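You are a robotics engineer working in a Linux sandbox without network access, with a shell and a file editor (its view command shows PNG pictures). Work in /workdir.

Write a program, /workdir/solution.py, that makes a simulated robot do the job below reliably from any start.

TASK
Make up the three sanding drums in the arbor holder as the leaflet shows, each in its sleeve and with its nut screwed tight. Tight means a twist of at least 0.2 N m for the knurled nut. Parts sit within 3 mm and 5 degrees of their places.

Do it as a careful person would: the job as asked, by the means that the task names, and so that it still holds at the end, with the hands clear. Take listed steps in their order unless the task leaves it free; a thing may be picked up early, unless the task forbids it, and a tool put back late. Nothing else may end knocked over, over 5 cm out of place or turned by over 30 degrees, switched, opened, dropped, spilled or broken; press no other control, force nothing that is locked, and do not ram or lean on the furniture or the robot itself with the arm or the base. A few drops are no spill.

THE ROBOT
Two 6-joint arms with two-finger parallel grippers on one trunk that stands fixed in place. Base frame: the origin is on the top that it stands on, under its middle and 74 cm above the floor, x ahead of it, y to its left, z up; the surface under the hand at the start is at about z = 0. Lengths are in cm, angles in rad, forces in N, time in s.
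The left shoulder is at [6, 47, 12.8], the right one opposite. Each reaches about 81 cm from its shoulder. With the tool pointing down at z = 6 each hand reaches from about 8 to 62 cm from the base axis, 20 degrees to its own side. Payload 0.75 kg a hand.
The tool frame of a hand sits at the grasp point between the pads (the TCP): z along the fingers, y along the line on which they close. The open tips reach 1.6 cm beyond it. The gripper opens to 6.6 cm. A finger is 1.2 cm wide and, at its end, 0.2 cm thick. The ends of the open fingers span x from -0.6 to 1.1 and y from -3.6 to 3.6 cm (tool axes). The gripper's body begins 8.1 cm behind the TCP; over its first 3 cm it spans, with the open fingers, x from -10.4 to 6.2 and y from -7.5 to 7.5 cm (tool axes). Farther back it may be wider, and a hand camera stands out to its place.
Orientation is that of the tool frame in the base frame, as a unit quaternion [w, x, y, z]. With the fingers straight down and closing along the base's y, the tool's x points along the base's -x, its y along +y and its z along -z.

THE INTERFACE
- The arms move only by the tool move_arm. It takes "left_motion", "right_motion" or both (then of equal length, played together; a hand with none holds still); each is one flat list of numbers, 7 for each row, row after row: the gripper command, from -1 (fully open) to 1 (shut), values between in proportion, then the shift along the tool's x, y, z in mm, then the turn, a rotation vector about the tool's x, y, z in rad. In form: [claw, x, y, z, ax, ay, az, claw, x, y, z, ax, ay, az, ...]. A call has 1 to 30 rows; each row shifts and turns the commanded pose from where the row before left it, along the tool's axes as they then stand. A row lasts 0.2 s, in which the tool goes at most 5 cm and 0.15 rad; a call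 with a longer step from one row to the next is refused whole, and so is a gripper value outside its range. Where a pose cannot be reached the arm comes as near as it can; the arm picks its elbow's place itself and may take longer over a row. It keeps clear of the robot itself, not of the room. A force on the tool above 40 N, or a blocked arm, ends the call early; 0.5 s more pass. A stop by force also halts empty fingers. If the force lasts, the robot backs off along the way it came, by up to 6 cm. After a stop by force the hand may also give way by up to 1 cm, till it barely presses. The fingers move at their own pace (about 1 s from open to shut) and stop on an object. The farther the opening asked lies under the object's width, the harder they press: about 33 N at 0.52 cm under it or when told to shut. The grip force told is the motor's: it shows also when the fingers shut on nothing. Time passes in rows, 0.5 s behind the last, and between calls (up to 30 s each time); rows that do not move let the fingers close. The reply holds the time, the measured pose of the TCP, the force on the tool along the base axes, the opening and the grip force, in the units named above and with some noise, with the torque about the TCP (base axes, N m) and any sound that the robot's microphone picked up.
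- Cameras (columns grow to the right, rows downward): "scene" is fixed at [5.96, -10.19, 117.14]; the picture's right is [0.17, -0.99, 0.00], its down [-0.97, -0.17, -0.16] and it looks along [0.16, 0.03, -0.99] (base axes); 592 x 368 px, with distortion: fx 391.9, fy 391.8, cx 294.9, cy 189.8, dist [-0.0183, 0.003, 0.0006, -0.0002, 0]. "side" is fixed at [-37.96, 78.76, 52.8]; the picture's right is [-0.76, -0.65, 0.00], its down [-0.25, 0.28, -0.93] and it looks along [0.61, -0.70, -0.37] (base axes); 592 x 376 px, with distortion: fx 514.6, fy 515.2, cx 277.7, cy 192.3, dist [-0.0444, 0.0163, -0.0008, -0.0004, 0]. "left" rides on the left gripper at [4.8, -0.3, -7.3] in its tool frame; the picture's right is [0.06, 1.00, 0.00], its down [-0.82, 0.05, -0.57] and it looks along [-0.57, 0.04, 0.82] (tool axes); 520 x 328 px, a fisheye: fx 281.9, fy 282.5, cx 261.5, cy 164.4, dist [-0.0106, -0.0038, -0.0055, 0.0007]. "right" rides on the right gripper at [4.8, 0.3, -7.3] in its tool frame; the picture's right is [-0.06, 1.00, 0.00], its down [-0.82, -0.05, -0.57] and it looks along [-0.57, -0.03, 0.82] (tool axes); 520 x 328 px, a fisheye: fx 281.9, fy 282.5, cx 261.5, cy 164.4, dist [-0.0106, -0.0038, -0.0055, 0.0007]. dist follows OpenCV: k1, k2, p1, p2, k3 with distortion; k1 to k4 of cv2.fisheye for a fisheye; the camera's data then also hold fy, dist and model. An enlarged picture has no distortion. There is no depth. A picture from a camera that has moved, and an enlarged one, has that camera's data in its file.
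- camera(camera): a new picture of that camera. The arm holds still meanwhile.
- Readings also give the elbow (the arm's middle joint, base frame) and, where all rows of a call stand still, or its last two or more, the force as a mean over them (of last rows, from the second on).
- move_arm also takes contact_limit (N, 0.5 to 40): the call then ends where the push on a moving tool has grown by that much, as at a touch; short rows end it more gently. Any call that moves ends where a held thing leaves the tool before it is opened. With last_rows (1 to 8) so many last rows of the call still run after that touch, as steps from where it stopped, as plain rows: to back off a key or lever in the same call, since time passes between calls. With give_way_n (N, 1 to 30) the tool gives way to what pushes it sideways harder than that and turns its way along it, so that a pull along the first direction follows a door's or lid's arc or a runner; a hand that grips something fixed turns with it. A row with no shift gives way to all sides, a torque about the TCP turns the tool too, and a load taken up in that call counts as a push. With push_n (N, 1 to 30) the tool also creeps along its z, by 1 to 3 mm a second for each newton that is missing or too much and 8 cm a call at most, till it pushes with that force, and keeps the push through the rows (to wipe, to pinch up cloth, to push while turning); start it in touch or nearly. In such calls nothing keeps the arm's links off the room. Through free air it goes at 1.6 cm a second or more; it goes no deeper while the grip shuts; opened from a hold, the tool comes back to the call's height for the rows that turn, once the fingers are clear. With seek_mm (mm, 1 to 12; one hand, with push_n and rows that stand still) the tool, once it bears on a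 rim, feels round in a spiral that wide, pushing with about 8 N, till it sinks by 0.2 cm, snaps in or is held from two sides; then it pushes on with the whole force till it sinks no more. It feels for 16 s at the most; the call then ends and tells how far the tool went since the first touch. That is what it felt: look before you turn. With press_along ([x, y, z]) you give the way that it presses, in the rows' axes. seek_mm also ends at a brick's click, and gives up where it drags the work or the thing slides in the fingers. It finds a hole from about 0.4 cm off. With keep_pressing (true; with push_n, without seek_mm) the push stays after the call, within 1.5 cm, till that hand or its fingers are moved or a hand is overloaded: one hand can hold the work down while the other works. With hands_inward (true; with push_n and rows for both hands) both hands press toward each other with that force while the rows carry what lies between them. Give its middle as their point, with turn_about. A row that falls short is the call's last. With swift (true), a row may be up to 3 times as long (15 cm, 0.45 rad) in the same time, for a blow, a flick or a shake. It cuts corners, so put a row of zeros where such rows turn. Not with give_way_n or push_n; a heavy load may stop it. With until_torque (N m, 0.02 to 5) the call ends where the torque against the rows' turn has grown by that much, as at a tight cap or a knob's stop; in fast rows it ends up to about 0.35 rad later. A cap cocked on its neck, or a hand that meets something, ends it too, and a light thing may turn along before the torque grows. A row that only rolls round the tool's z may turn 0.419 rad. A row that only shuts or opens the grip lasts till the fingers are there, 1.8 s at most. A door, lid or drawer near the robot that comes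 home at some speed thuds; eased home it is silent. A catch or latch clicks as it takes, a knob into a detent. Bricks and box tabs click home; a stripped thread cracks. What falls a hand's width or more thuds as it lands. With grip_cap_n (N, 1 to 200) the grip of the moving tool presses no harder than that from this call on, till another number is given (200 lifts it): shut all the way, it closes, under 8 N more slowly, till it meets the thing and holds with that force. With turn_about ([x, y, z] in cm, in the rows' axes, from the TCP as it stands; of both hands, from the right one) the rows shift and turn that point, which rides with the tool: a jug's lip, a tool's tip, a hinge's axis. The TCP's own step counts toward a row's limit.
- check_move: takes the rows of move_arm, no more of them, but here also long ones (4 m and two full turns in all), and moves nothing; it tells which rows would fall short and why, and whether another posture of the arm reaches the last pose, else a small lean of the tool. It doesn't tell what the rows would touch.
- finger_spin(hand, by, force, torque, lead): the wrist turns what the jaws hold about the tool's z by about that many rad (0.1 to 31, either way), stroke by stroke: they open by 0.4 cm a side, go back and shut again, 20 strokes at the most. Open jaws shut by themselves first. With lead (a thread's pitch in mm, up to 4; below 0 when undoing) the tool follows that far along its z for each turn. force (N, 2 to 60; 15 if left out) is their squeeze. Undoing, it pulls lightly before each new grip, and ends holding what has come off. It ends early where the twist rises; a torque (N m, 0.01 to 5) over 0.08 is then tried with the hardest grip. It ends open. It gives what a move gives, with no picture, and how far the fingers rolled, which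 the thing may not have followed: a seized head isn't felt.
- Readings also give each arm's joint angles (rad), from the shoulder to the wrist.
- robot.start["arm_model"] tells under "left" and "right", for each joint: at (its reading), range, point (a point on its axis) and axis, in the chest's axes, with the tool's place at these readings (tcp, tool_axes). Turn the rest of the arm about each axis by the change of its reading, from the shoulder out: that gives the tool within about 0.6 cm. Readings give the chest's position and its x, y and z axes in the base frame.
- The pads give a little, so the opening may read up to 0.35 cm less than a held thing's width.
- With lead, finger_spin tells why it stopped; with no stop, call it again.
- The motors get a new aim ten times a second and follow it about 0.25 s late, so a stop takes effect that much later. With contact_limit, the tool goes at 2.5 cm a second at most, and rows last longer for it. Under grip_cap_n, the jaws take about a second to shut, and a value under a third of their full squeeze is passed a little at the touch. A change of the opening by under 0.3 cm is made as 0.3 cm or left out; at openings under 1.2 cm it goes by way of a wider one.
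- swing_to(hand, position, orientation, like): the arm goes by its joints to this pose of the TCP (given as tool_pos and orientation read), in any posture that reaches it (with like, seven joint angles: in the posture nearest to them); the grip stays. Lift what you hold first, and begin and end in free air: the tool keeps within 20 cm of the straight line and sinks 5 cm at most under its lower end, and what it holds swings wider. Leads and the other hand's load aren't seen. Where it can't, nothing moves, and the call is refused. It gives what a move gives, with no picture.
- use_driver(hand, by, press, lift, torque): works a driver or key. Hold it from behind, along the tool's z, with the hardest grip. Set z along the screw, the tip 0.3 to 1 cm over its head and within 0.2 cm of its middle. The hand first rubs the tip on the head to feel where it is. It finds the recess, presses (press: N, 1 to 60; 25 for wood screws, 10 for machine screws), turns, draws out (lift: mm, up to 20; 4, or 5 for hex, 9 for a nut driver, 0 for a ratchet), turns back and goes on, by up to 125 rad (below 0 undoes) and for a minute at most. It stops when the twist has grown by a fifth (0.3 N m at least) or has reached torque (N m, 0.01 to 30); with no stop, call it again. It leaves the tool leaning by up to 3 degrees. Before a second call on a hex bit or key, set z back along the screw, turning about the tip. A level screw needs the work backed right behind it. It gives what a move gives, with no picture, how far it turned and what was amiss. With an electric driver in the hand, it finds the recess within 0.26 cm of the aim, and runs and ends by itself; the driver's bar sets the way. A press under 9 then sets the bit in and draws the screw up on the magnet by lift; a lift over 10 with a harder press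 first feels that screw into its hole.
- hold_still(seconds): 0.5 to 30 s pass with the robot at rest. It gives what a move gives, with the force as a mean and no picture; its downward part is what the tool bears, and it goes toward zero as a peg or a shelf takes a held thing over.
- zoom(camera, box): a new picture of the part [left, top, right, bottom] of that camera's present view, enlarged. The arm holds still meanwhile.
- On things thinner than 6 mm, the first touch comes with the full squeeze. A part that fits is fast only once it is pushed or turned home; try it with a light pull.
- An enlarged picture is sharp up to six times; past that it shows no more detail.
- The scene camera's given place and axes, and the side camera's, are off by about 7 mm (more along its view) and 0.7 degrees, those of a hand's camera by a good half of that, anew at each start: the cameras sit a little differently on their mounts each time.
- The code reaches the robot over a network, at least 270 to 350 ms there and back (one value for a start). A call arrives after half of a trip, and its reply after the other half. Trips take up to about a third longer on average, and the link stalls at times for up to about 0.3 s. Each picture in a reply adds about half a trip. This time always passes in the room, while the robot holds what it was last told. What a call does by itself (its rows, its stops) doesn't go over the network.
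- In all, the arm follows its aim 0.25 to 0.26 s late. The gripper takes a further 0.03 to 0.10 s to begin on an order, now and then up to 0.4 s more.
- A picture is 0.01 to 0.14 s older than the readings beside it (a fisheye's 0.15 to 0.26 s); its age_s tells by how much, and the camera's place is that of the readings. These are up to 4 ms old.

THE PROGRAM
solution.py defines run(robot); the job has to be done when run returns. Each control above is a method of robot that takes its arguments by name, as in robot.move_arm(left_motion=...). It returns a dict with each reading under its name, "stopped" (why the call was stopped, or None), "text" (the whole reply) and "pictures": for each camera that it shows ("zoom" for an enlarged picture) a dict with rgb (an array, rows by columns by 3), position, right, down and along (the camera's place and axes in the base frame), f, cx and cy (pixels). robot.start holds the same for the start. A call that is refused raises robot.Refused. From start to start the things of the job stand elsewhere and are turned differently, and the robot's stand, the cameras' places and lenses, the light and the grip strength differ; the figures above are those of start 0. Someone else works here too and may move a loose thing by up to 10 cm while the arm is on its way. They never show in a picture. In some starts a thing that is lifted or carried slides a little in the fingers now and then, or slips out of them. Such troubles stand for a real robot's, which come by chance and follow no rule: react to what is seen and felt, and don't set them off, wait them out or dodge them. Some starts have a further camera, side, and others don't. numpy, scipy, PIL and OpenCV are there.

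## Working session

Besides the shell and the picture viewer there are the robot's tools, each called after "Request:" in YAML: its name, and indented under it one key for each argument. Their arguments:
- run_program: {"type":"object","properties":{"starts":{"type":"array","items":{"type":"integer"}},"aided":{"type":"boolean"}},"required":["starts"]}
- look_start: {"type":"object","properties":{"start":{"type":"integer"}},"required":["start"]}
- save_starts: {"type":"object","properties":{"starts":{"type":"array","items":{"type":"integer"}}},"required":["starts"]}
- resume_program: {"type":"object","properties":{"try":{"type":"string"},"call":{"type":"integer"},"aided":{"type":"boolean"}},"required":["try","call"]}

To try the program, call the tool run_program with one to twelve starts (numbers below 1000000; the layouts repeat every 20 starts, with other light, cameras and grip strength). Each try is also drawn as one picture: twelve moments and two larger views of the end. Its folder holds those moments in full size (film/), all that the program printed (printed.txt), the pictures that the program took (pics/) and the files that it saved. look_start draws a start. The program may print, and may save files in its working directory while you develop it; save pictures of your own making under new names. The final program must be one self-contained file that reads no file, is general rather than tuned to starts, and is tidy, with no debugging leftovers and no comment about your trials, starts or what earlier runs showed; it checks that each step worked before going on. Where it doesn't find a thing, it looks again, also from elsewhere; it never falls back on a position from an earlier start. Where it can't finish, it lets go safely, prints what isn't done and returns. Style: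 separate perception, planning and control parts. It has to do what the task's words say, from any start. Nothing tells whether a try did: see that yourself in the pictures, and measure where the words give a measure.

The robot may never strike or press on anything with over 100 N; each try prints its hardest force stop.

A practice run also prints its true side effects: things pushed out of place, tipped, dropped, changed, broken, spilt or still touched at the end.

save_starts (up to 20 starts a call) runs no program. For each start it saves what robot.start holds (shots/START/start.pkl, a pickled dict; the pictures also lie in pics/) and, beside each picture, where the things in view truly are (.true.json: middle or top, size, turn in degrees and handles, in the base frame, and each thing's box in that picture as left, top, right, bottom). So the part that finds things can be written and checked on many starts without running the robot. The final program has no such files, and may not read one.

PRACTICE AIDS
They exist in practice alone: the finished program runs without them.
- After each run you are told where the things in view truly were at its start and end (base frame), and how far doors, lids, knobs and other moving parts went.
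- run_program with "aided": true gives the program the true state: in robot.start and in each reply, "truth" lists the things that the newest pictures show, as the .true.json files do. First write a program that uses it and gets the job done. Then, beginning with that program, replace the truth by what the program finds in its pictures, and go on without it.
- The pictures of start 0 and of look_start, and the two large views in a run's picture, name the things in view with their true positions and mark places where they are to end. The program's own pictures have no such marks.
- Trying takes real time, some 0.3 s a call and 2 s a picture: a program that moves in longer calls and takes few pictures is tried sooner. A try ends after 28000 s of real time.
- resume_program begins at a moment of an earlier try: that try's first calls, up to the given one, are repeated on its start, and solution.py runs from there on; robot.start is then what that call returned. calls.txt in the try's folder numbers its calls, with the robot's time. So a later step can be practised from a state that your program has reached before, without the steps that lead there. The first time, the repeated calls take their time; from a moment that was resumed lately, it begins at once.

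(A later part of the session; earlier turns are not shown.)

View /tmp/a.png

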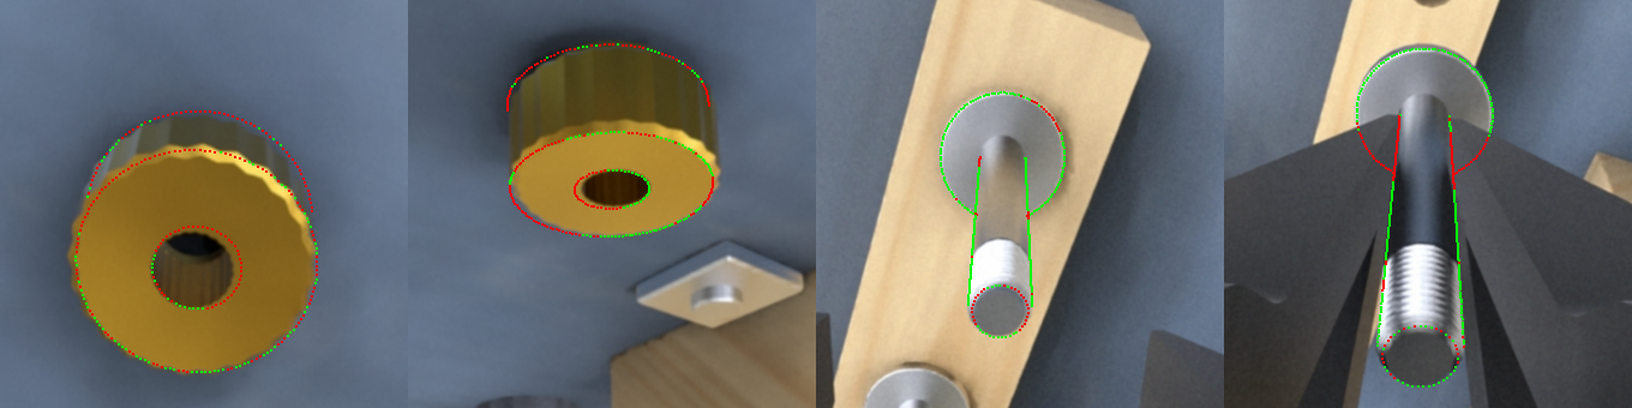

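```bash
cd /workdir && ls -la . src dev runs && wc -l src/*.py && cat src/a_base.py src/b_shapes.py
```

```text
.:
total 48
drwxr-xr-x  8 agent agent 4096 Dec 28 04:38 .
drwxr-xr-x 22 root  root  4096 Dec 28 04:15 ..
drwxr-xr-x  2 agent agent 4096 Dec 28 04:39 dev
-rw-r--r--  1 agent agent  556 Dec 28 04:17 mont.py
drwxr-xr-x  2 agent agent 4096 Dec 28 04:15 pics
drwxr-xr-x 13 agent agent 4096 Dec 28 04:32 runs
drwxr-xr-x 22 agent agent 4096 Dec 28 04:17 shots
-rw-r--r--  1 agent agent 8521 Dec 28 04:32 solution.py
drwxr-xr-x  2 agent agent 4096 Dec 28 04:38 src
drwxr-xr-x  3 agent agent 4096 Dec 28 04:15 start0

dev:
total 64
drwxr-xr-x 2 agent agent 4096 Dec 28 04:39 .
drwxr-xr-x 8 agent agent 4096 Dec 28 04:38 ..
-rw-r--r-- 1 agent agent 1092 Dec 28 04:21 ba1.py
-rw-r--r-- 1 agent agent 1462 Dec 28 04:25 cal1.py
-rw-r--r-- 1 agent agent 2136 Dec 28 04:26 cal2.py
-rw-r--r-- 1 agent agent 1866 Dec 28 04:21 cam.py
-rw-r--r-- 1 agent agent  867 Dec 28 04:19 e1.py
-rw-r--r-- 1 agent agent 1293 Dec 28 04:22 e2.py
-rw-r--r-- 1 agent agent 2333 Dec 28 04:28 e3.py
-rw-r--r-- 1 agent agent 3128 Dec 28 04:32 e4.py
-rw-r--r-- 1 agent agent 3507 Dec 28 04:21 fit.py
-rw-r--r-- 1 agent agent 1481 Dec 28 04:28 kin.py
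-rw-r--r-- 1 agent agent 2046 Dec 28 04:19 lib.py
-rw-r--r-- 1 agent agent  829 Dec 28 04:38 load.py
-rw-r--r-- 1 agent agent 1587 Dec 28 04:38 t1.py
-rw-r--r-- 1 agent agent 3918 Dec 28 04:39 t2.py

runs:
total 52
drwxr-xr-x 13 agent agent 4096 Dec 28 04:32 .
drwxr-xr-x  8 agent agent 4096 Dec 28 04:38 ..
drwxr-xr-x  4 agent agent 4096 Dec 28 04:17 002_start0
drwxr-xr-x  4 agent agent 4096 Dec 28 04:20 003_start0
drwxr-xr-x  4 agent agent 4096 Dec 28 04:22 004_start0
drwxr-xr-x  4 agent agent 4096 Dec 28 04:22 004_start5
drwxr-xr-x  4 agent agent 4096 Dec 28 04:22 004_start9
drwxr-xr-x  4 agent agent 4096 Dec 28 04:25 005_start0
drwxr-xr-x  4 agent agent 4096 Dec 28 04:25 005_start5
drwxr-xr-x  4 agent agent 4096 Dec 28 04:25 005_start9
drwxr-xr-x  4 agent agent 4096 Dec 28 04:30 006_start0
drwxr-xr-x  4 agent agent 4096 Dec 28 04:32 007_start0
drwxr-xr-x  4 agent agent 4096 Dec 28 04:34 008_start0

src:
total 40
drwxr-xr-x 2 agent agent 4096 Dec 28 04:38 .
drwxr-xr-x 8 agent agent 4096 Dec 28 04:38 ..
-rw-r--r-- 1 agent agent 3526 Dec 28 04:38 a_base.py
-rw-r--r-- 1 agent agent 7580 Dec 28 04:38 b_shapes.py
-rw-r--r-- 1 agent agent 9651 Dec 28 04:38 c_vision.py
-rw-r--r-- 1 agent agent 6991 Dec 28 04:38 d_arm.py
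  121 src/a_base.py
  166 src/b_shapes.py
  196 src/c_vision.py
  142 src/d_arm.py
  625 total
"""Makes up three sanding drums in the arbor holder: arbors, drums, sleeves, nuts.

Lengths are in cm and angles in rad.  The world frame is the base frame as the scene camera
sees it; each arm is calibrated against the holder, which is screwed to the table.
"""
import itertools
import math
from dataclasses import dataclass, field

import cv2
import numpy as np
from scipy.optimize import least_squares
from scipy.spatial.transform import Rotation

# ======================================================================================
# Geometry
# ======================================================================================

UP = np.array([0.0, 0.0, 1.0])
SIDES = ('left', 'right')


def rot_x(angle):
    c, s = math.cos(angle), math.sin(angle)
    return np.array([[1, 0, 0], [0, c, -s], [0, s, c]])


def rot_y(angle):
    c, s = math.cos(angle), math.sin(angle)
    return np.array([[c, 0, s], [0, 1, 0], [-s, 0, c]])


def rot_z(angle):
    c, s = math.cos(angle), math.sin(angle)
    return np.array([[c, -s, 0], [s, c, 0], [0, 0, 1]])


def from_rotvec(vector):
    return cv2.Rodrigues(np.array(vector, float))[0]


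def to_rotvec(matrix):
    return Rotation.from_matrix(matrix).as_rotvec()


def unit(vectors):
    return vectors / (np.linalg.norm(vectors, axis=-1, keepdims=True) + 1e-12)


def wrap(angle, period=2 * math.pi):
    return (angle + period / 2) % period - period / 2


def span(half_width, step):
    """Evenly spaced values from -half_width to half_width, zero among them."""
    count = int(round(half_width / step))
    return np.arange(-count, count + 1) * step


def turn_between(start, end):
    """The shortest rotation that takes one unit vector to another."""
    axis = np.cross(start, end)
    return from_rotvec(unit(axis) * math.atan2(np.linalg.norm(axis), start @ end))


class Pose:
    """A rigid transform: position p and axes R."""

    def __init__(self, p=(0, 0, 0), R=None):
        self.p = np.array(p, float)
        self.R = np.eye(3) if R is None else R

    def __matmul__(self, other):
        return Pose(self.p + self.R @ other.p, self.R @ other.R)

    def inverse(self):
        return Pose(-self.p @ self.R, self.R.T)

    def outer(self, points):
        """Points of this frame, given in the parent frame."""
        return np.asarray(points, float) @ self.R.T + self.p

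    def inner(self, points):
        """Points of the parent frame, given in this frame."""
        return (np.asarray(points, float) - self.p) @ self.R

    def shifted(self, shift):
        return Pose(self.p + shift, self.R)

    def raised(self, height):
        return self.shifted(UP * height)

    def nudged(self, step):
        """Moved by a shift and a rotation vector, both along its own axes."""
        return self @ Pose(step[:3], from_rotvec(step[3:]))

    def step_to(self, other):
        """The nudge that leads to another pose."""
        return np.r_[self.inner(other.p), to_rotvec(self.R.T @ other.R)]

    def towards(self, other, share):
        return self.nudged(self.step_to(other) * share)

    @property
    def yaw(self):
        return math.atan2(-self.R[0, 1], self.R[1, 1])

    @property
    def tilt(self):
        return math.acos(min(1.0, max(-1.0, self.R[2, 2])))


def flat_pose(x, y, z=0.0, yaw=0.0):
    return Pose((x, y, z), rot_z(yaw))


def hand_down(yaw, pitch=0.0):
    """Tool axes with the fingers down; a pitch leans the fingers away from the camera's side."""
    return rot_z(yaw) @ np.diag([-1.0, 1.0, -1.0]) @ rot_y(-pitch)


# ======================================================================================
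# Shapes of the things
# ======================================================================================

ANY_EDGE, WOOD_EDGE, HOLE_EDGE, DARK_EDGE = range(4)


@dataclass
class Outline:
    """Sample points on the edges of a shape, with the way along and out of each edge."""
    points: np.ndarray
    along: np.ndarray
    outward: np.ndarray
    cue: np.ndarray
    group: np.ndarray

    def __getitem__(self, keep):
        return Outline(self.points[keep], self.along[keep], self.outward[keep], self.cue[keep],
                       self.group[keep])


def join(outlines):
    """One outline from several; each keeps a group number of its own."""
    return Outline(*(np.concatenate([getattr(o, name) for o in outlines])
                     for name in ('points', 'along', 'outward', 'cue')),
                   np.concatenate([np.full(len(o.cue), k) for k, o in enumerate(outlines)]))


def line_edge(start, end, outward, spacing, cue=ANY_EDGE, trim=0.0):
    start, end = np.array(start, float), np.array(end, float)
    count = max(2, int(np.linalg.norm(end - start) / spacing))
    share = trim + (1 - 2 * trim) * (np.arange(count) + 0.5) / count
    return Outline(start + share[:, None] * (end - start), np.tile(unit(end - start), (count, 1)),
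                   np.tile(np.array(outward, float), (count, 1)), np.full(count, cue),
                   np.zeros(count, int))


def ring_edge(radius, height, spacing, cue=ANY_EDGE):
    count = max(16, int(2 * math.pi * radius / spacing))
    angle = np.arange(count) * 2 * math.pi / count
    out = np.c_[np.cos(angle), np.sin(angle), np.zeros(count)]
    return Outline(out * radius + UP * height, np.cross(UP, out), out, np.full(count, cue),
                   np.zeros(count, int))


def hexagon(apothem, height, turn=0.0):
    """Corners of a hexagon; unturned, a corner lies on the x axis."""
    angle = turn + np.arange(7) * math.pi / 3
    radius = apothem / math.cos(math.pi / 6)
    return np.c_[radius * np.cos(angle), radius * np.sin(angle), np.full(7, height)]


class Block:
    """A wooden block, perhaps with hexagonal holes in its top."""

    def __init__(self, low, high, holes=(), apothem=0.0):
        self.low, self.high = np.array(low, float), np.array(high, float)
        self.holes, self.apothem = holes, apothem
        self.spacing = 0.25

    def outline(self, eye):
        edges = []
        for axis, sides in itertools.product(range(3), itertools.product((0, 1), repeat=2)):
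            start, outward, facing = self.low.copy(), np.zeros(3), []
            for other, side in zip([k for k in range(3) if k != axis], sides):
                start[other] = (self.low, self.high)[side][other]
                outward[other] = 2 * side - 1
                facing.append((eye[other] - start[other]) * outward[other] > 0)
            if facing[0] != facing[1]:
                end = start.copy()
                end[axis] = self.high[axis]
                edges.append(line_edge(start, end, outward, self.spacing, WOOD_EDGE))
        for y in self.holes:
            corners = hexagon(self.apothem, 0.0)
            for a, b in zip(corners[:-1], corners[1:]):
                centre = np.array([0, y, self.high[2]])
                edges.append(line_edge(centre + a, centre + b, a + b, 0.2, HOLE_EDGE, 0.15))
        return join(edges)

    def distance(self, points):
        beyond = np.maximum(self.low - points, points - self.high)
        return np.linalg.norm(np.maximum(beyond, 0), axis=-1) + np.minimum(beyond.max(-1), 0)


class Turned:
    """A solid of revolution about z, with its foot at z = 0.

    profile: (height, radius) from the foot up; bore: the radius of a hole through it;
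    rings: the (height, radius) of edges that show; walls: (from, to, radius) of outlines that show.
    """

    def __init__(self, profile, bore, rings, walls, spacing):
        self.heights, self.radii = np.array(profile, float).T
        self.bore, self.rings, self.walls, self.spacing = bore, rings, walls, spacing
        self.height, self.radius = self.heights[-1], self.radii.max()

    def outline(self, eye):
        edges = [ring_edge(radius, height, self.spacing) for height, radius in self.rings]
        edges += self.straight_edges(eye)
        outline = join(edges)
        return outline[~self.hides(eye, outline.points)]

    def straight_edges(self, eye):
        edges, bearing, away = [], math.atan2(eye[1], eye[0]), math.hypot(eye[0], eye[1])
        for (low, high, radius), side in itertools.product(self.walls, (-1, 1)):
            if away > radius * 1.05:
                out = rot_z(bearing + side * math.acos(radius / away))[:, 0]
                edges.append(line_edge(out * radius + UP * low, out * radius + UP * high, out,
                                       self.spacing))
        return edges

    def hides(self, eye, points, margin=-0.02):
        """Which of the points lie behind the solid, seen from the eye."""
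        way = unit(eye - points)
        middle = np.maximum(np.sum((UP * self.height / 2 - points) * way, axis=1), 0)
        extent = math.hypot(self.height / 2, self.radius) + 0.3
        first = np.maximum(middle - extent, 0.05)[:, None]
        travel = first + np.linspace(0, 1, 90) ** 1.5 * ((middle + extent)[:, None] - first)
        probes = points[:, None] + travel[..., None] * way[:, None]
        z, r = probes[..., 2], np.hypot(probes[..., 0], probes[..., 1])
        return np.any((z > -margin) & (z < self.height + margin) & (r > self.bore - margin)
                      & (r < np.interp(z, self.heights, self.radii) + margin), axis=1)

    def distance(self, points):
        radial = np.hypot(points[..., 0], points[..., 1]) - self.radius
        axial = np.maximum(-points[..., 2], points[..., 2] - self.height)
        return (np.hypot(np.maximum(radial, 0), np.maximum(axial, 0))
                + np.minimum(np.maximum(radial, axial), 0))


HOLDER_TOP = 3.1
HOLE_PITCH = 9.5
HOLES = {'small': HOLE_PITCH, 'medium': 0.0, 'large': -HOLE_PITCH}
HOLDER = Block((-5.1, -14, 0), (3.9, 14, HOLDER_TOP), tuple(HOLES.values()), 0.53)
FILLED_HOLDER = Block(HOLDER.low, HOLDER.high)
RACK = Block((-1.8, -8, 0), (1.8, 8, 2.8))
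RACK_SLOTS = (5.5, 0.0, -5.5)

SHANK, COLLAR, SHAFT_RADIUS = 2.4, 0.3, 0.4
ARBOR = Turned([(0, 0.43), (0.15, 0.5), (SHANK, 0.5), (SHANK, 1.1), (SHANK + COLLAR, 1.1),
                (SHANK + COLLAR, SHAFT_RADIUS), (9.1, SHAFT_RADIUS), (9.2, 0.3)], -1.0,
               [(SHANK + COLLAR, 1.1), (SHANK, 1.1), (9.2, 0.3)],
               [(SHANK + COLLAR, 9.1, SHAFT_RADIUS)], 0.08)
DRUM_HEIGHT, SLEEVE_HEIGHT, NUT_HEIGHT = 5.3, 5.0, 1.4


def drum_shape(radius):
    flange, lip, bevel = radius + 0.25, 0.3, 0.25
    return Turned([(0, flange), (lip, flange), (lip, radius), (DRUM_HEIGHT - bevel, radius),
                   (DRUM_HEIGHT, radius - bevel)], 0.45,
                  [(lip, flange), (lip, radius), (DRUM_HEIGHT, radius - bevel), (DRUM_HEIGHT, 0.45)],
                  [(lip, DRUM_HEIGHT - bevel, radius)], 0.12)


def sleeve_shape(radius):
    inner, outer = radius + 0.05, radius + 0.25
    return Turned([(0, outer), (SLEEVE_HEIGHT, outer)], inner,
                  [(0, outer), (SLEEVE_HEIGHT, outer), (SLEEVE_HEIGHT, inner)],
                  [(0, SLEEVE_HEIGHT, outer)], 0.12)


DRUM_RADII = {'small': 1.25, 'medium': 1.9, 'large': 2.5}
NUT = Turned([(0, 1.28), (1.33, 1.28), (NUT_HEIGHT, 1.22)], 0.43,
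             [(NUT_HEIGHT, 1.25), (NUT_HEIGHT, 0.43)], [(0.3, 1.3, 1.28)], 0.07)
```

```bash
cd /workdir && cat src/c_vision.py src/d_arm.py
```

```text
# ======================================================================================
# Perception: pictures and the fitting of shapes to them
# ======================================================================================

class Picture:
    """A picture with its lens; 'given' is the camera's pose as told, 'pose' the best known one."""

    def __init__(self, shot):
        self.colours = cv2.GaussianBlur(np.asarray(shot['rgb'], np.float32), (0, 0), 0.7)
        axes = np.array([shot['right'], shot['down'], shot['along']], float).T
        self.given = self.pose = Pose(shot['position'], Rotation.from_matrix(axes).as_matrix())
        self.focal = np.array([shot['f'], shot.get('fy', shot['f'])], float)
        self.centre = np.array([shot['cx'], shot['cy']], float)
        self.size = np.array(self.colours.shape[1::-1])
        self.fisheye = shot.get('model') == 'fisheye'
        self.dist = shot.get('dist')
        self.screens = []

    def project(self, points):
        local = self.pose.inner(points)
        x, y, z = local[..., 0], local[..., 1], local[..., 2]
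        if self.fisheye:
            radius = np.hypot(x, y) + 1e-9
            angle = np.minimum(np.arctan2(radius, z), 1.5)
            gain = angle * np.polyval([*self.dist[::-1], 1], angle ** 2) / radius
            x, y = x * gain, y * gain
        else:
            x, y = x / np.maximum(z, 1e-3), y / np.maximum(z, 1e-3)
            if self.dist is not None:
                k1, k2, p1, p2, k3 = self.dist
                r2 = np.minimum(x * x + y * y, 2.0)
                gain = 1 + r2 * (k1 + r2 * (k2 + r2 * k3))
                x, y = (x * gain + 2 * p1 * x * y + p2 * (r2 + 2 * x * x),
                        y * gain + 2 * p2 * x * y + p1 * (r2 + 2 * y * y))
        return np.stack([x, y], axis=-1) * self.focal + self.centre

    def scale_at(self, point):
        """Pixels per cm at a point."""
        return self.focal[0] / np.linalg.norm(point - self.pose.p, axis=-1)

    def holds(self, pixels, margin=0):
        return np.all((pixels >= margin) & (pixels <= self.size - 1 - margin), axis=-1)

    def sees(self, points):
        """Which points are in the picture and not behind a known thing."""
        seen = self.holds(self.project(points), 3)
        for shape, pose in self.screens:
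            seen &= ~shape.hides(pose.inner(self.pose.p), pose.inner(points), 0.12)
        return seen

    def box_round(self, points, margin):
        """The part of the picture that holds the points, for an enlargement."""
        pixels = self.project(points)
        low = np.clip(pixels.min(0) - margin, 0, self.size - 21)
        high = np.clip(pixels.max(0) + margin, low + 20, self.size)
        return [float(v) for v in (*low, *high)]


def sample(image, pixels):
    """The image's values at a two-dimensional array of pixel places."""
    chunks = [cv2.remap(image, np.ascontiguousarray(pixels[k:k + 30000], np.float32), None,
                        cv2.INTER_LINEAR, borderMode=cv2.BORDER_REPLICATE)
              for k in range(0, len(pixels), 30000)]
    return np.concatenate(chunks)


def warmth(colours):
    """Above zero for wood and brass, below zero for the table."""
    return (colours[..., 0] - colours[..., 2]) / (colours[..., 0] + colours[..., 2] + 10)


def edge_normals(picture, pose, outline):
    """Where the outline's points show, and the outward normals of its edges there."""
    pixels = picture.project(pose.outer(outline.points))
    along = picture.project(pose.outer(outline.points + outline.along * 0.01)) - pixels
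    normals = unit(np.c_[-along[:, 1], along[:, 0]])
    out = picture.project(pose.outer(outline.points + outline.outward * 0.01)) - pixels
    return pixels, normals * np.where(np.sum(normals * out, axis=1) < 0, -1, 1)[:, None]


def match_edges(picture, pose, outline, reach):
    """Finds, within reach (pixels) of each outline point, the edge that answers to its cue."""
    pixels, normals = edge_normals(picture, pose, outline)
    offsets = span(reach + 4, 0.5)
    places = pixels[:, None] + offsets[:, None] * normals[:, None]
    along = np.c_[-normals[:, 1], normals[:, 0]][:, None]
    profile = sum(sample(picture.colours, places + k * along) for k in (-1, 0, 1)) / 3
    inside, outside = profile[:, :-12], profile[:, 12:]
    step = profile[:, 8:-4] - profile[:, 4:-8]
    offsets, places = offsets[6:-6], places[:, 6:-6]
    cue = outline.cue[:, None]
    brighter = step.mean(-1)
    strength = np.select([cue == ANY_EDGE, cue == WOOD_EDGE],
                         [np.linalg.norm(step, axis=-1) / math.sqrt(3), -brighter], brighter)
    fitting = np.select(
        [cue == WOOD_EDGE, cue == HOLE_EDGE, cue == DARK_EDGE],
        [(warmth(inside) - warmth(outside) > 0.24) & (warmth(outside) < -0.04),
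         inside.mean(-1) < 0.6 * outside.mean(-1), inside.mean(-1) < 0.8 * outside.mean(-1)], True)
    before, here, after = strength[:, :-2], strength[:, 1:-1], strength[:, 2:]
    level = (inside.mean(-1) + outside.mean(-1))[:, 1:-1] / 2
    peak = ((here >= before) & (here > after) & (here > 2.0 + 0.025 * level) & fitting[:, 1:-1]
            & picture.holds(places[:, 1:-1], 3))
    merit = np.where(peak, np.sqrt(np.abs(here)) / (1 + (offsets[1:-1] / reach) ** 2), 0)
    rows, best = np.arange(len(pixels)), merit.argmax(axis=1)
    a, b, c = before[rows, best], here[rows, best], after[rows, best]
    offset = offsets[1:-1][best] + 0.25 * np.clip((a - c) / (a - 2 * b + c - 1e-6), -1, 1)
    return pixels + normals * offset[:, None], normals, peak[rows, best]


@dataclass
class Fit:
    """A fitted pose, what the pictures alone tell about it, and how well they bear it out."""
    pose: Pose
    information: np.ndarray
    gradient: np.ndarray
    expected: int
    found: int

    @property
    def support(self):
        return self.found / max(self.expected, 1)


def visible_outline(picture, shape, pose):
    outline = shape.outline(pose.inner(picture.pose.p))
    return outline[picture.sees(pose.outer(outline.points))]


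def fit_shape(pictures, shape, start, spread, reaches, prior=None):
    """Fits a shape's pose to the edges in the pictures.

    spread: how far the pose may be from the prior (six sigmas along the shape's axes, or a
    covariance); reaches: how far (cm) edges are looked for, round by round.
    """
    spread = np.asarray(spread, float)
    stiffness = np.linalg.inv(spread if spread.ndim == 2 else np.diag(spread ** 2))
    prior, pose = prior or start, start
    fit = Fit(pose, np.zeros((6, 6)), np.zeros(6), 0, 0)
    for reach in reaches:
        matches, expected = [], 0
        for picture in pictures:
            outline = visible_outline(picture, shape, pose)
            if len(outline.cue):
                scale = np.median(picture.scale_at(pose.outer(outline.points)))
                width = max(2.0, reach * scale)
                edges, normals, found = match_edges(picture, pose, outline, width)
                matches.append((picture, outline.points[found], edges[found], normals[found], width))
                expected += len(found)
        if sum(len(m[1]) for m in matches) < 8:
            return Fit(pose, np.zeros((6, 6)), np.zeros(6), expected, 0)
        widths = np.concatenate([np.full(len(m[1]), m[4]) for m in matches])

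        def misses(at):
            return np.concatenate([np.sum((pic.project(at.outer(points)) - edges) * normals, axis=1)
                                   for pic, points, edges, normals, _ in matches])

        for _ in range(4):
            miss = misses(pose)
            slope = np.stack([misses(pose.nudged(k * 1e-4)) - miss for k in np.eye(6)], 1) * 1e4
            weight = 1 / (1 + (miss / (0.25 * widths)) ** 2) / (0.35 * widths) ** 2
            information, gradient = slope.T @ (slope * weight[:, None]), slope.T @ (miss * weight)
            step = np.linalg.solve(information + stiffness, stiffness @ pose.step_to(prior) - gradient)
            pose = pose.nudged(step)
        close = np.abs(miss + slope @ step) < np.maximum(1.0, 0.4 * widths)
        fit = Fit(pose, information, gradient + information @ step, expected, int(close.sum()))
    return fit


def edge_scores(picture, shape, pose, steps, blur):
    """How well the shape's edges lie on the picture's, for each nudge of the pose."""
    outline = visible_outline(picture, shape, pose)
    if len(outline.cue) < 10:
        return np.zeros(len(steps))
    outline = outline[::max(1, len(outline.cue) // 150)]
    _, normals = edge_normals(picture, pose, outline)
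    sigma = max(0.6, blur * np.median(picture.scale_at(pose.outer(outline.points))))
    shades = np.log(picture.colours + 25)
    dx, dy = (cv2.Sobel(shades, cv2.CV_32F, *order) for order in ((1, 0), (0, 1)))
    tensor = np.dstack([(dx * dx - dy * dy).sum(-1), (2 * dx * dy).sum(-1)])
    size = np.linalg.norm(tensor, axis=-1, keepdims=True)
    tensor = cv2.GaussianBlur(tensor / (size + 0.15), (0, 0), sigma)
    doubled = np.c_[normals[:, 0] ** 2 - normals[:, 1] ** 2, 2 * normals[:, 0] * normals[:, 1]]
    pixels = picture.project(pose.outer(nudge_points(outline.points, steps)))
    return np.mean(np.sum(sample(tensor, pixels) * doubled, axis=-1) * picture.holds(pixels), axis=1)


def nudge_points(points, steps):
    """The points as they lie after each of the nudges."""
    turns = Rotation.from_rotvec(steps[:, 3:]).as_matrix()
    return np.einsum('kij,nj->kni', turns, points) + steps[:, None, :3]


def nudge_grid(x=(0,), y=(0,), z=(0,), about_x=(0,), about_y=(0,), about_z=(0,)):
    return np.stack(np.meshgrid(x, y, z, about_x, about_y, about_z), axis=-1).reshape(-1, 6).astype(float)


# ======================================================================================
# Perception: where an arm and its camera truly are
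# ======================================================================================

class Linkage:
    """The kinematics of one arm as its motors read it, with six joint angles."""

    MOVING = [0, 1, 3, 4, 5, 6]
    FLANGE = np.array([[0.0, 0, 1], [0, 1, 0], [-1, 0, 0]])

    def __init__(self, start, side):
        model = start['arm_model'][side]
        points, axes = np.array(model['point']), np.array(model['axis'])
        at = np.array(model['at'])[self.MOVING]
        mirror = np.sign(axes[0, 2])
        self.signs = np.array([mirror, 1, 1, mirror, 1, mirror])
        self.limits = np.sort(np.array(model['range'])[self.MOVING] * self.signs[:, None], axis=1)
        self.shoulder = points[1] + np.array(start['chest position'])
        self.upper_arm = (points[3] - points[1]) @ (rot_z(at[0] * mirror) @ rot_y(at[1]))
        self.forearm = np.linalg.norm(points[5] - points[3])
        self.hand = np.linalg.norm(np.array(model['tcp']) - points[5])
        self.upper_length = np.linalg.norm(self.upper_arm)
        self.crank = math.atan2(self.upper_arm[0], self.upper_arm[2])

    def elbow(self, q):
        return self.shoulder + rot_z(q[0]) @ rot_y(q[1]) @ self.upper_arm

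    def tool(self, q):
        forearm = rot_z(q[0]) @ rot_y(q[1] + q[2] - math.pi / 2)
        axes = forearm @ rot_x(q[3]) @ rot_y(q[4]) @ rot_x(q[5]) @ self.FLANGE
        return Pose(self.elbow(q) + forearm[:, 0] * self.forearm + axes[:, 2] * self.hand, axes)

    def joints(self, tool):
        """The elbow-up joint angles of a tool pose, or None out of reach."""
        wrist = tool.p - tool.R[:, 2] * self.hand - self.shoulder
        out, far, upper = math.hypot(wrist[0], wrist[1]), np.linalg.norm(wrist), self.upper_length
        if not 5 < far < upper + self.forearm:
            return None
        lean = (math.atan2(out, wrist[2])
                - math.acos((upper ** 2 + far ** 2 - self.forearm ** 2) / (2 * upper * far)))
        waist, lift = math.atan2(wrist[1], wrist[0]), lean - self.crank
        bend = math.atan2(out - upper * math.sin(lean), wrist[2] - upper * math.cos(lean)) - lift
        m = (rot_z(waist) @ rot_y(lift + bend - math.pi / 2)).T @ tool.R @ self.FLANGE.T
        return np.array([waist, lift, bend, math.atan2(m[1, 0], -m[2, 0]),
                         math.acos(min(1.0, max(-1.0, m[0, 0]))), math.atan2(m[0, 1], m[0, 2])])

    def jacobian(self, q, point=(0, 0, 0)):
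        """How a point that rides with the tool moves with each joint."""
        here = self.tool(q).outer(point)
        return np.array([self.tool(q + k * 1e-5).outer(point) - here for k in np.eye(6)]).T * 1e5

    def read(self, angles, position):
        """Joint angles from a reading, sharpened by the more finely read tool position."""
        q = np.array(angles)[self.MOVING] * self.signs
        slope = self.jacobian(q)
        return q + slope.T @ np.linalg.solve(slope @ slope.T + 150 * np.eye(3),
                                             np.array(position) - self.tool(q).p)


class Calibration:
    """The true poses of a tool and its camera, from the joint readings.

    The unknowns are the pose of the arm's foot, the joints' zero errors, the sag of the links
    and the seat of the camera.  They are fitted to all views of the holder so far.
    """

    FOOT, ZEROS, SEAT, SAG = slice(0, 6), slice(6, 12), slice(12, 18), slice(18, 21)
    SPREAD = np.r_[2.0, 2.0, 0.5, 0.005, 0.005, 0.03, 0.001, 0.02, 0.02, 0.06, 0.06, 0.06,
                   0.5, 0.5, 0.5, 0.008, 0.008, 0.008, 0.01, 0.01, 0.01]
    SCATTER = np.diag(np.r_[[0.012] * 3, [0.0005] * 3] ** 2)

    def __init__(self, linkage, mount):
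        self.linkage, self.mount = linkage, mount
        self.values = np.zeros(len(self.SPREAD))
        self.covariance = np.diag(self.SPREAD ** 2)
        self.views = []

    def joint_errors(self, q, values):
        upper, fore = math.sin(q[1] + self.linkage.crank), math.sin(q[1] + q[2])
        hand = math.sin(q[1] + q[2] + q[4])
        sag = values[self.SAG]
        return values[self.ZEROS] + [0, sag[0] * (upper - 0.5), sag[1] * (fore - 1), 0, sag[2] * hand, 0]

    def foot(self, values):
        shoulder = Pose(self.linkage.shoulder)
        return shoulder.nudged(values[self.FOOT]) @ shoulder.inverse()

    def tool(self, q, values=None):
        values = self.values if values is None else values
        return self.foot(values) @ self.linkage.tool(q + self.joint_errors(q, values))

    def seat(self, values=None):
        """The camera's pose in the tool frame."""
        return self.mount.nudged((self.values if values is None else values)[self.SEAT])

    def camera(self, q, values=None):
        return self.tool(q, values) @ self.seat(values)

    def joints(self, tool):
        """The readings at which the tool truly has this pose, or None out of reach."""
        true = self.linkage.joints(self.foot(self.values).inverse() @ tool)
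        if true is None:
            return None
        return true - self.joint_errors(true - self.values[self.ZEROS], self.values)

    def joints_of(self, picture):
        return self.linkage.joints(picture.given @ self.mount.inverse())

    def spread_of(self, q, thing):
        """The covariance of where a thing that stands at a known pose seems to be."""
        seen = self.camera(q).inverse() @ thing
        slope = np.array([thing.step_to(self.camera(q, self.values + k * 1e-5) @ seen)
                          for k in np.eye(len(self.values))]).T * 1e5
        return slope @ self.covariance @ slope.T

    def add_view(self, q, holder, fit):
        """Takes in a fit of the holder, made with the camera's pose as known so far."""
        information = fit.information + 1e-6 * np.eye(6)
        seen = self.camera(q).inverse() @ fit.pose
        lever = self.lever(seen)
        covariance = np.linalg.inv(information) + lever @ self.SCATTER @ lever.T
        whiten = np.linalg.cholesky(np.linalg.inv(covariance)).T
        self.views.append((q, seen, holder, whiten, np.linalg.solve(information, fit.gradient)))
        self.refit()

    @staticmethod
    def lever(seen):
        """How a nudge of the camera shows as a nudge of a thing that it sees."""
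        return np.array([seen.step_to(Pose().nudged(k * 1e-5) @ seen) for k in np.eye(6)]).T * 1e5

    def misses(self, values):
        each = [whiten @ (seen.step_to(self.camera(q, values).inverse() @ holder) + offset)
                for q, seen, holder, whiten, offset in self.views]
        return np.concatenate([*each, values / self.SPREAD])

    def refit(self):
        result = least_squares(self.misses, self.values, x_scale=self.SPREAD, loss='soft_l1',
                               f_scale=3.0, max_nfev=5)
        self.values = result.x
        self.covariance = np.linalg.inv(result.jac.T @ result.jac + np.diag(0.1 / self.SPREAD ** 2))
```

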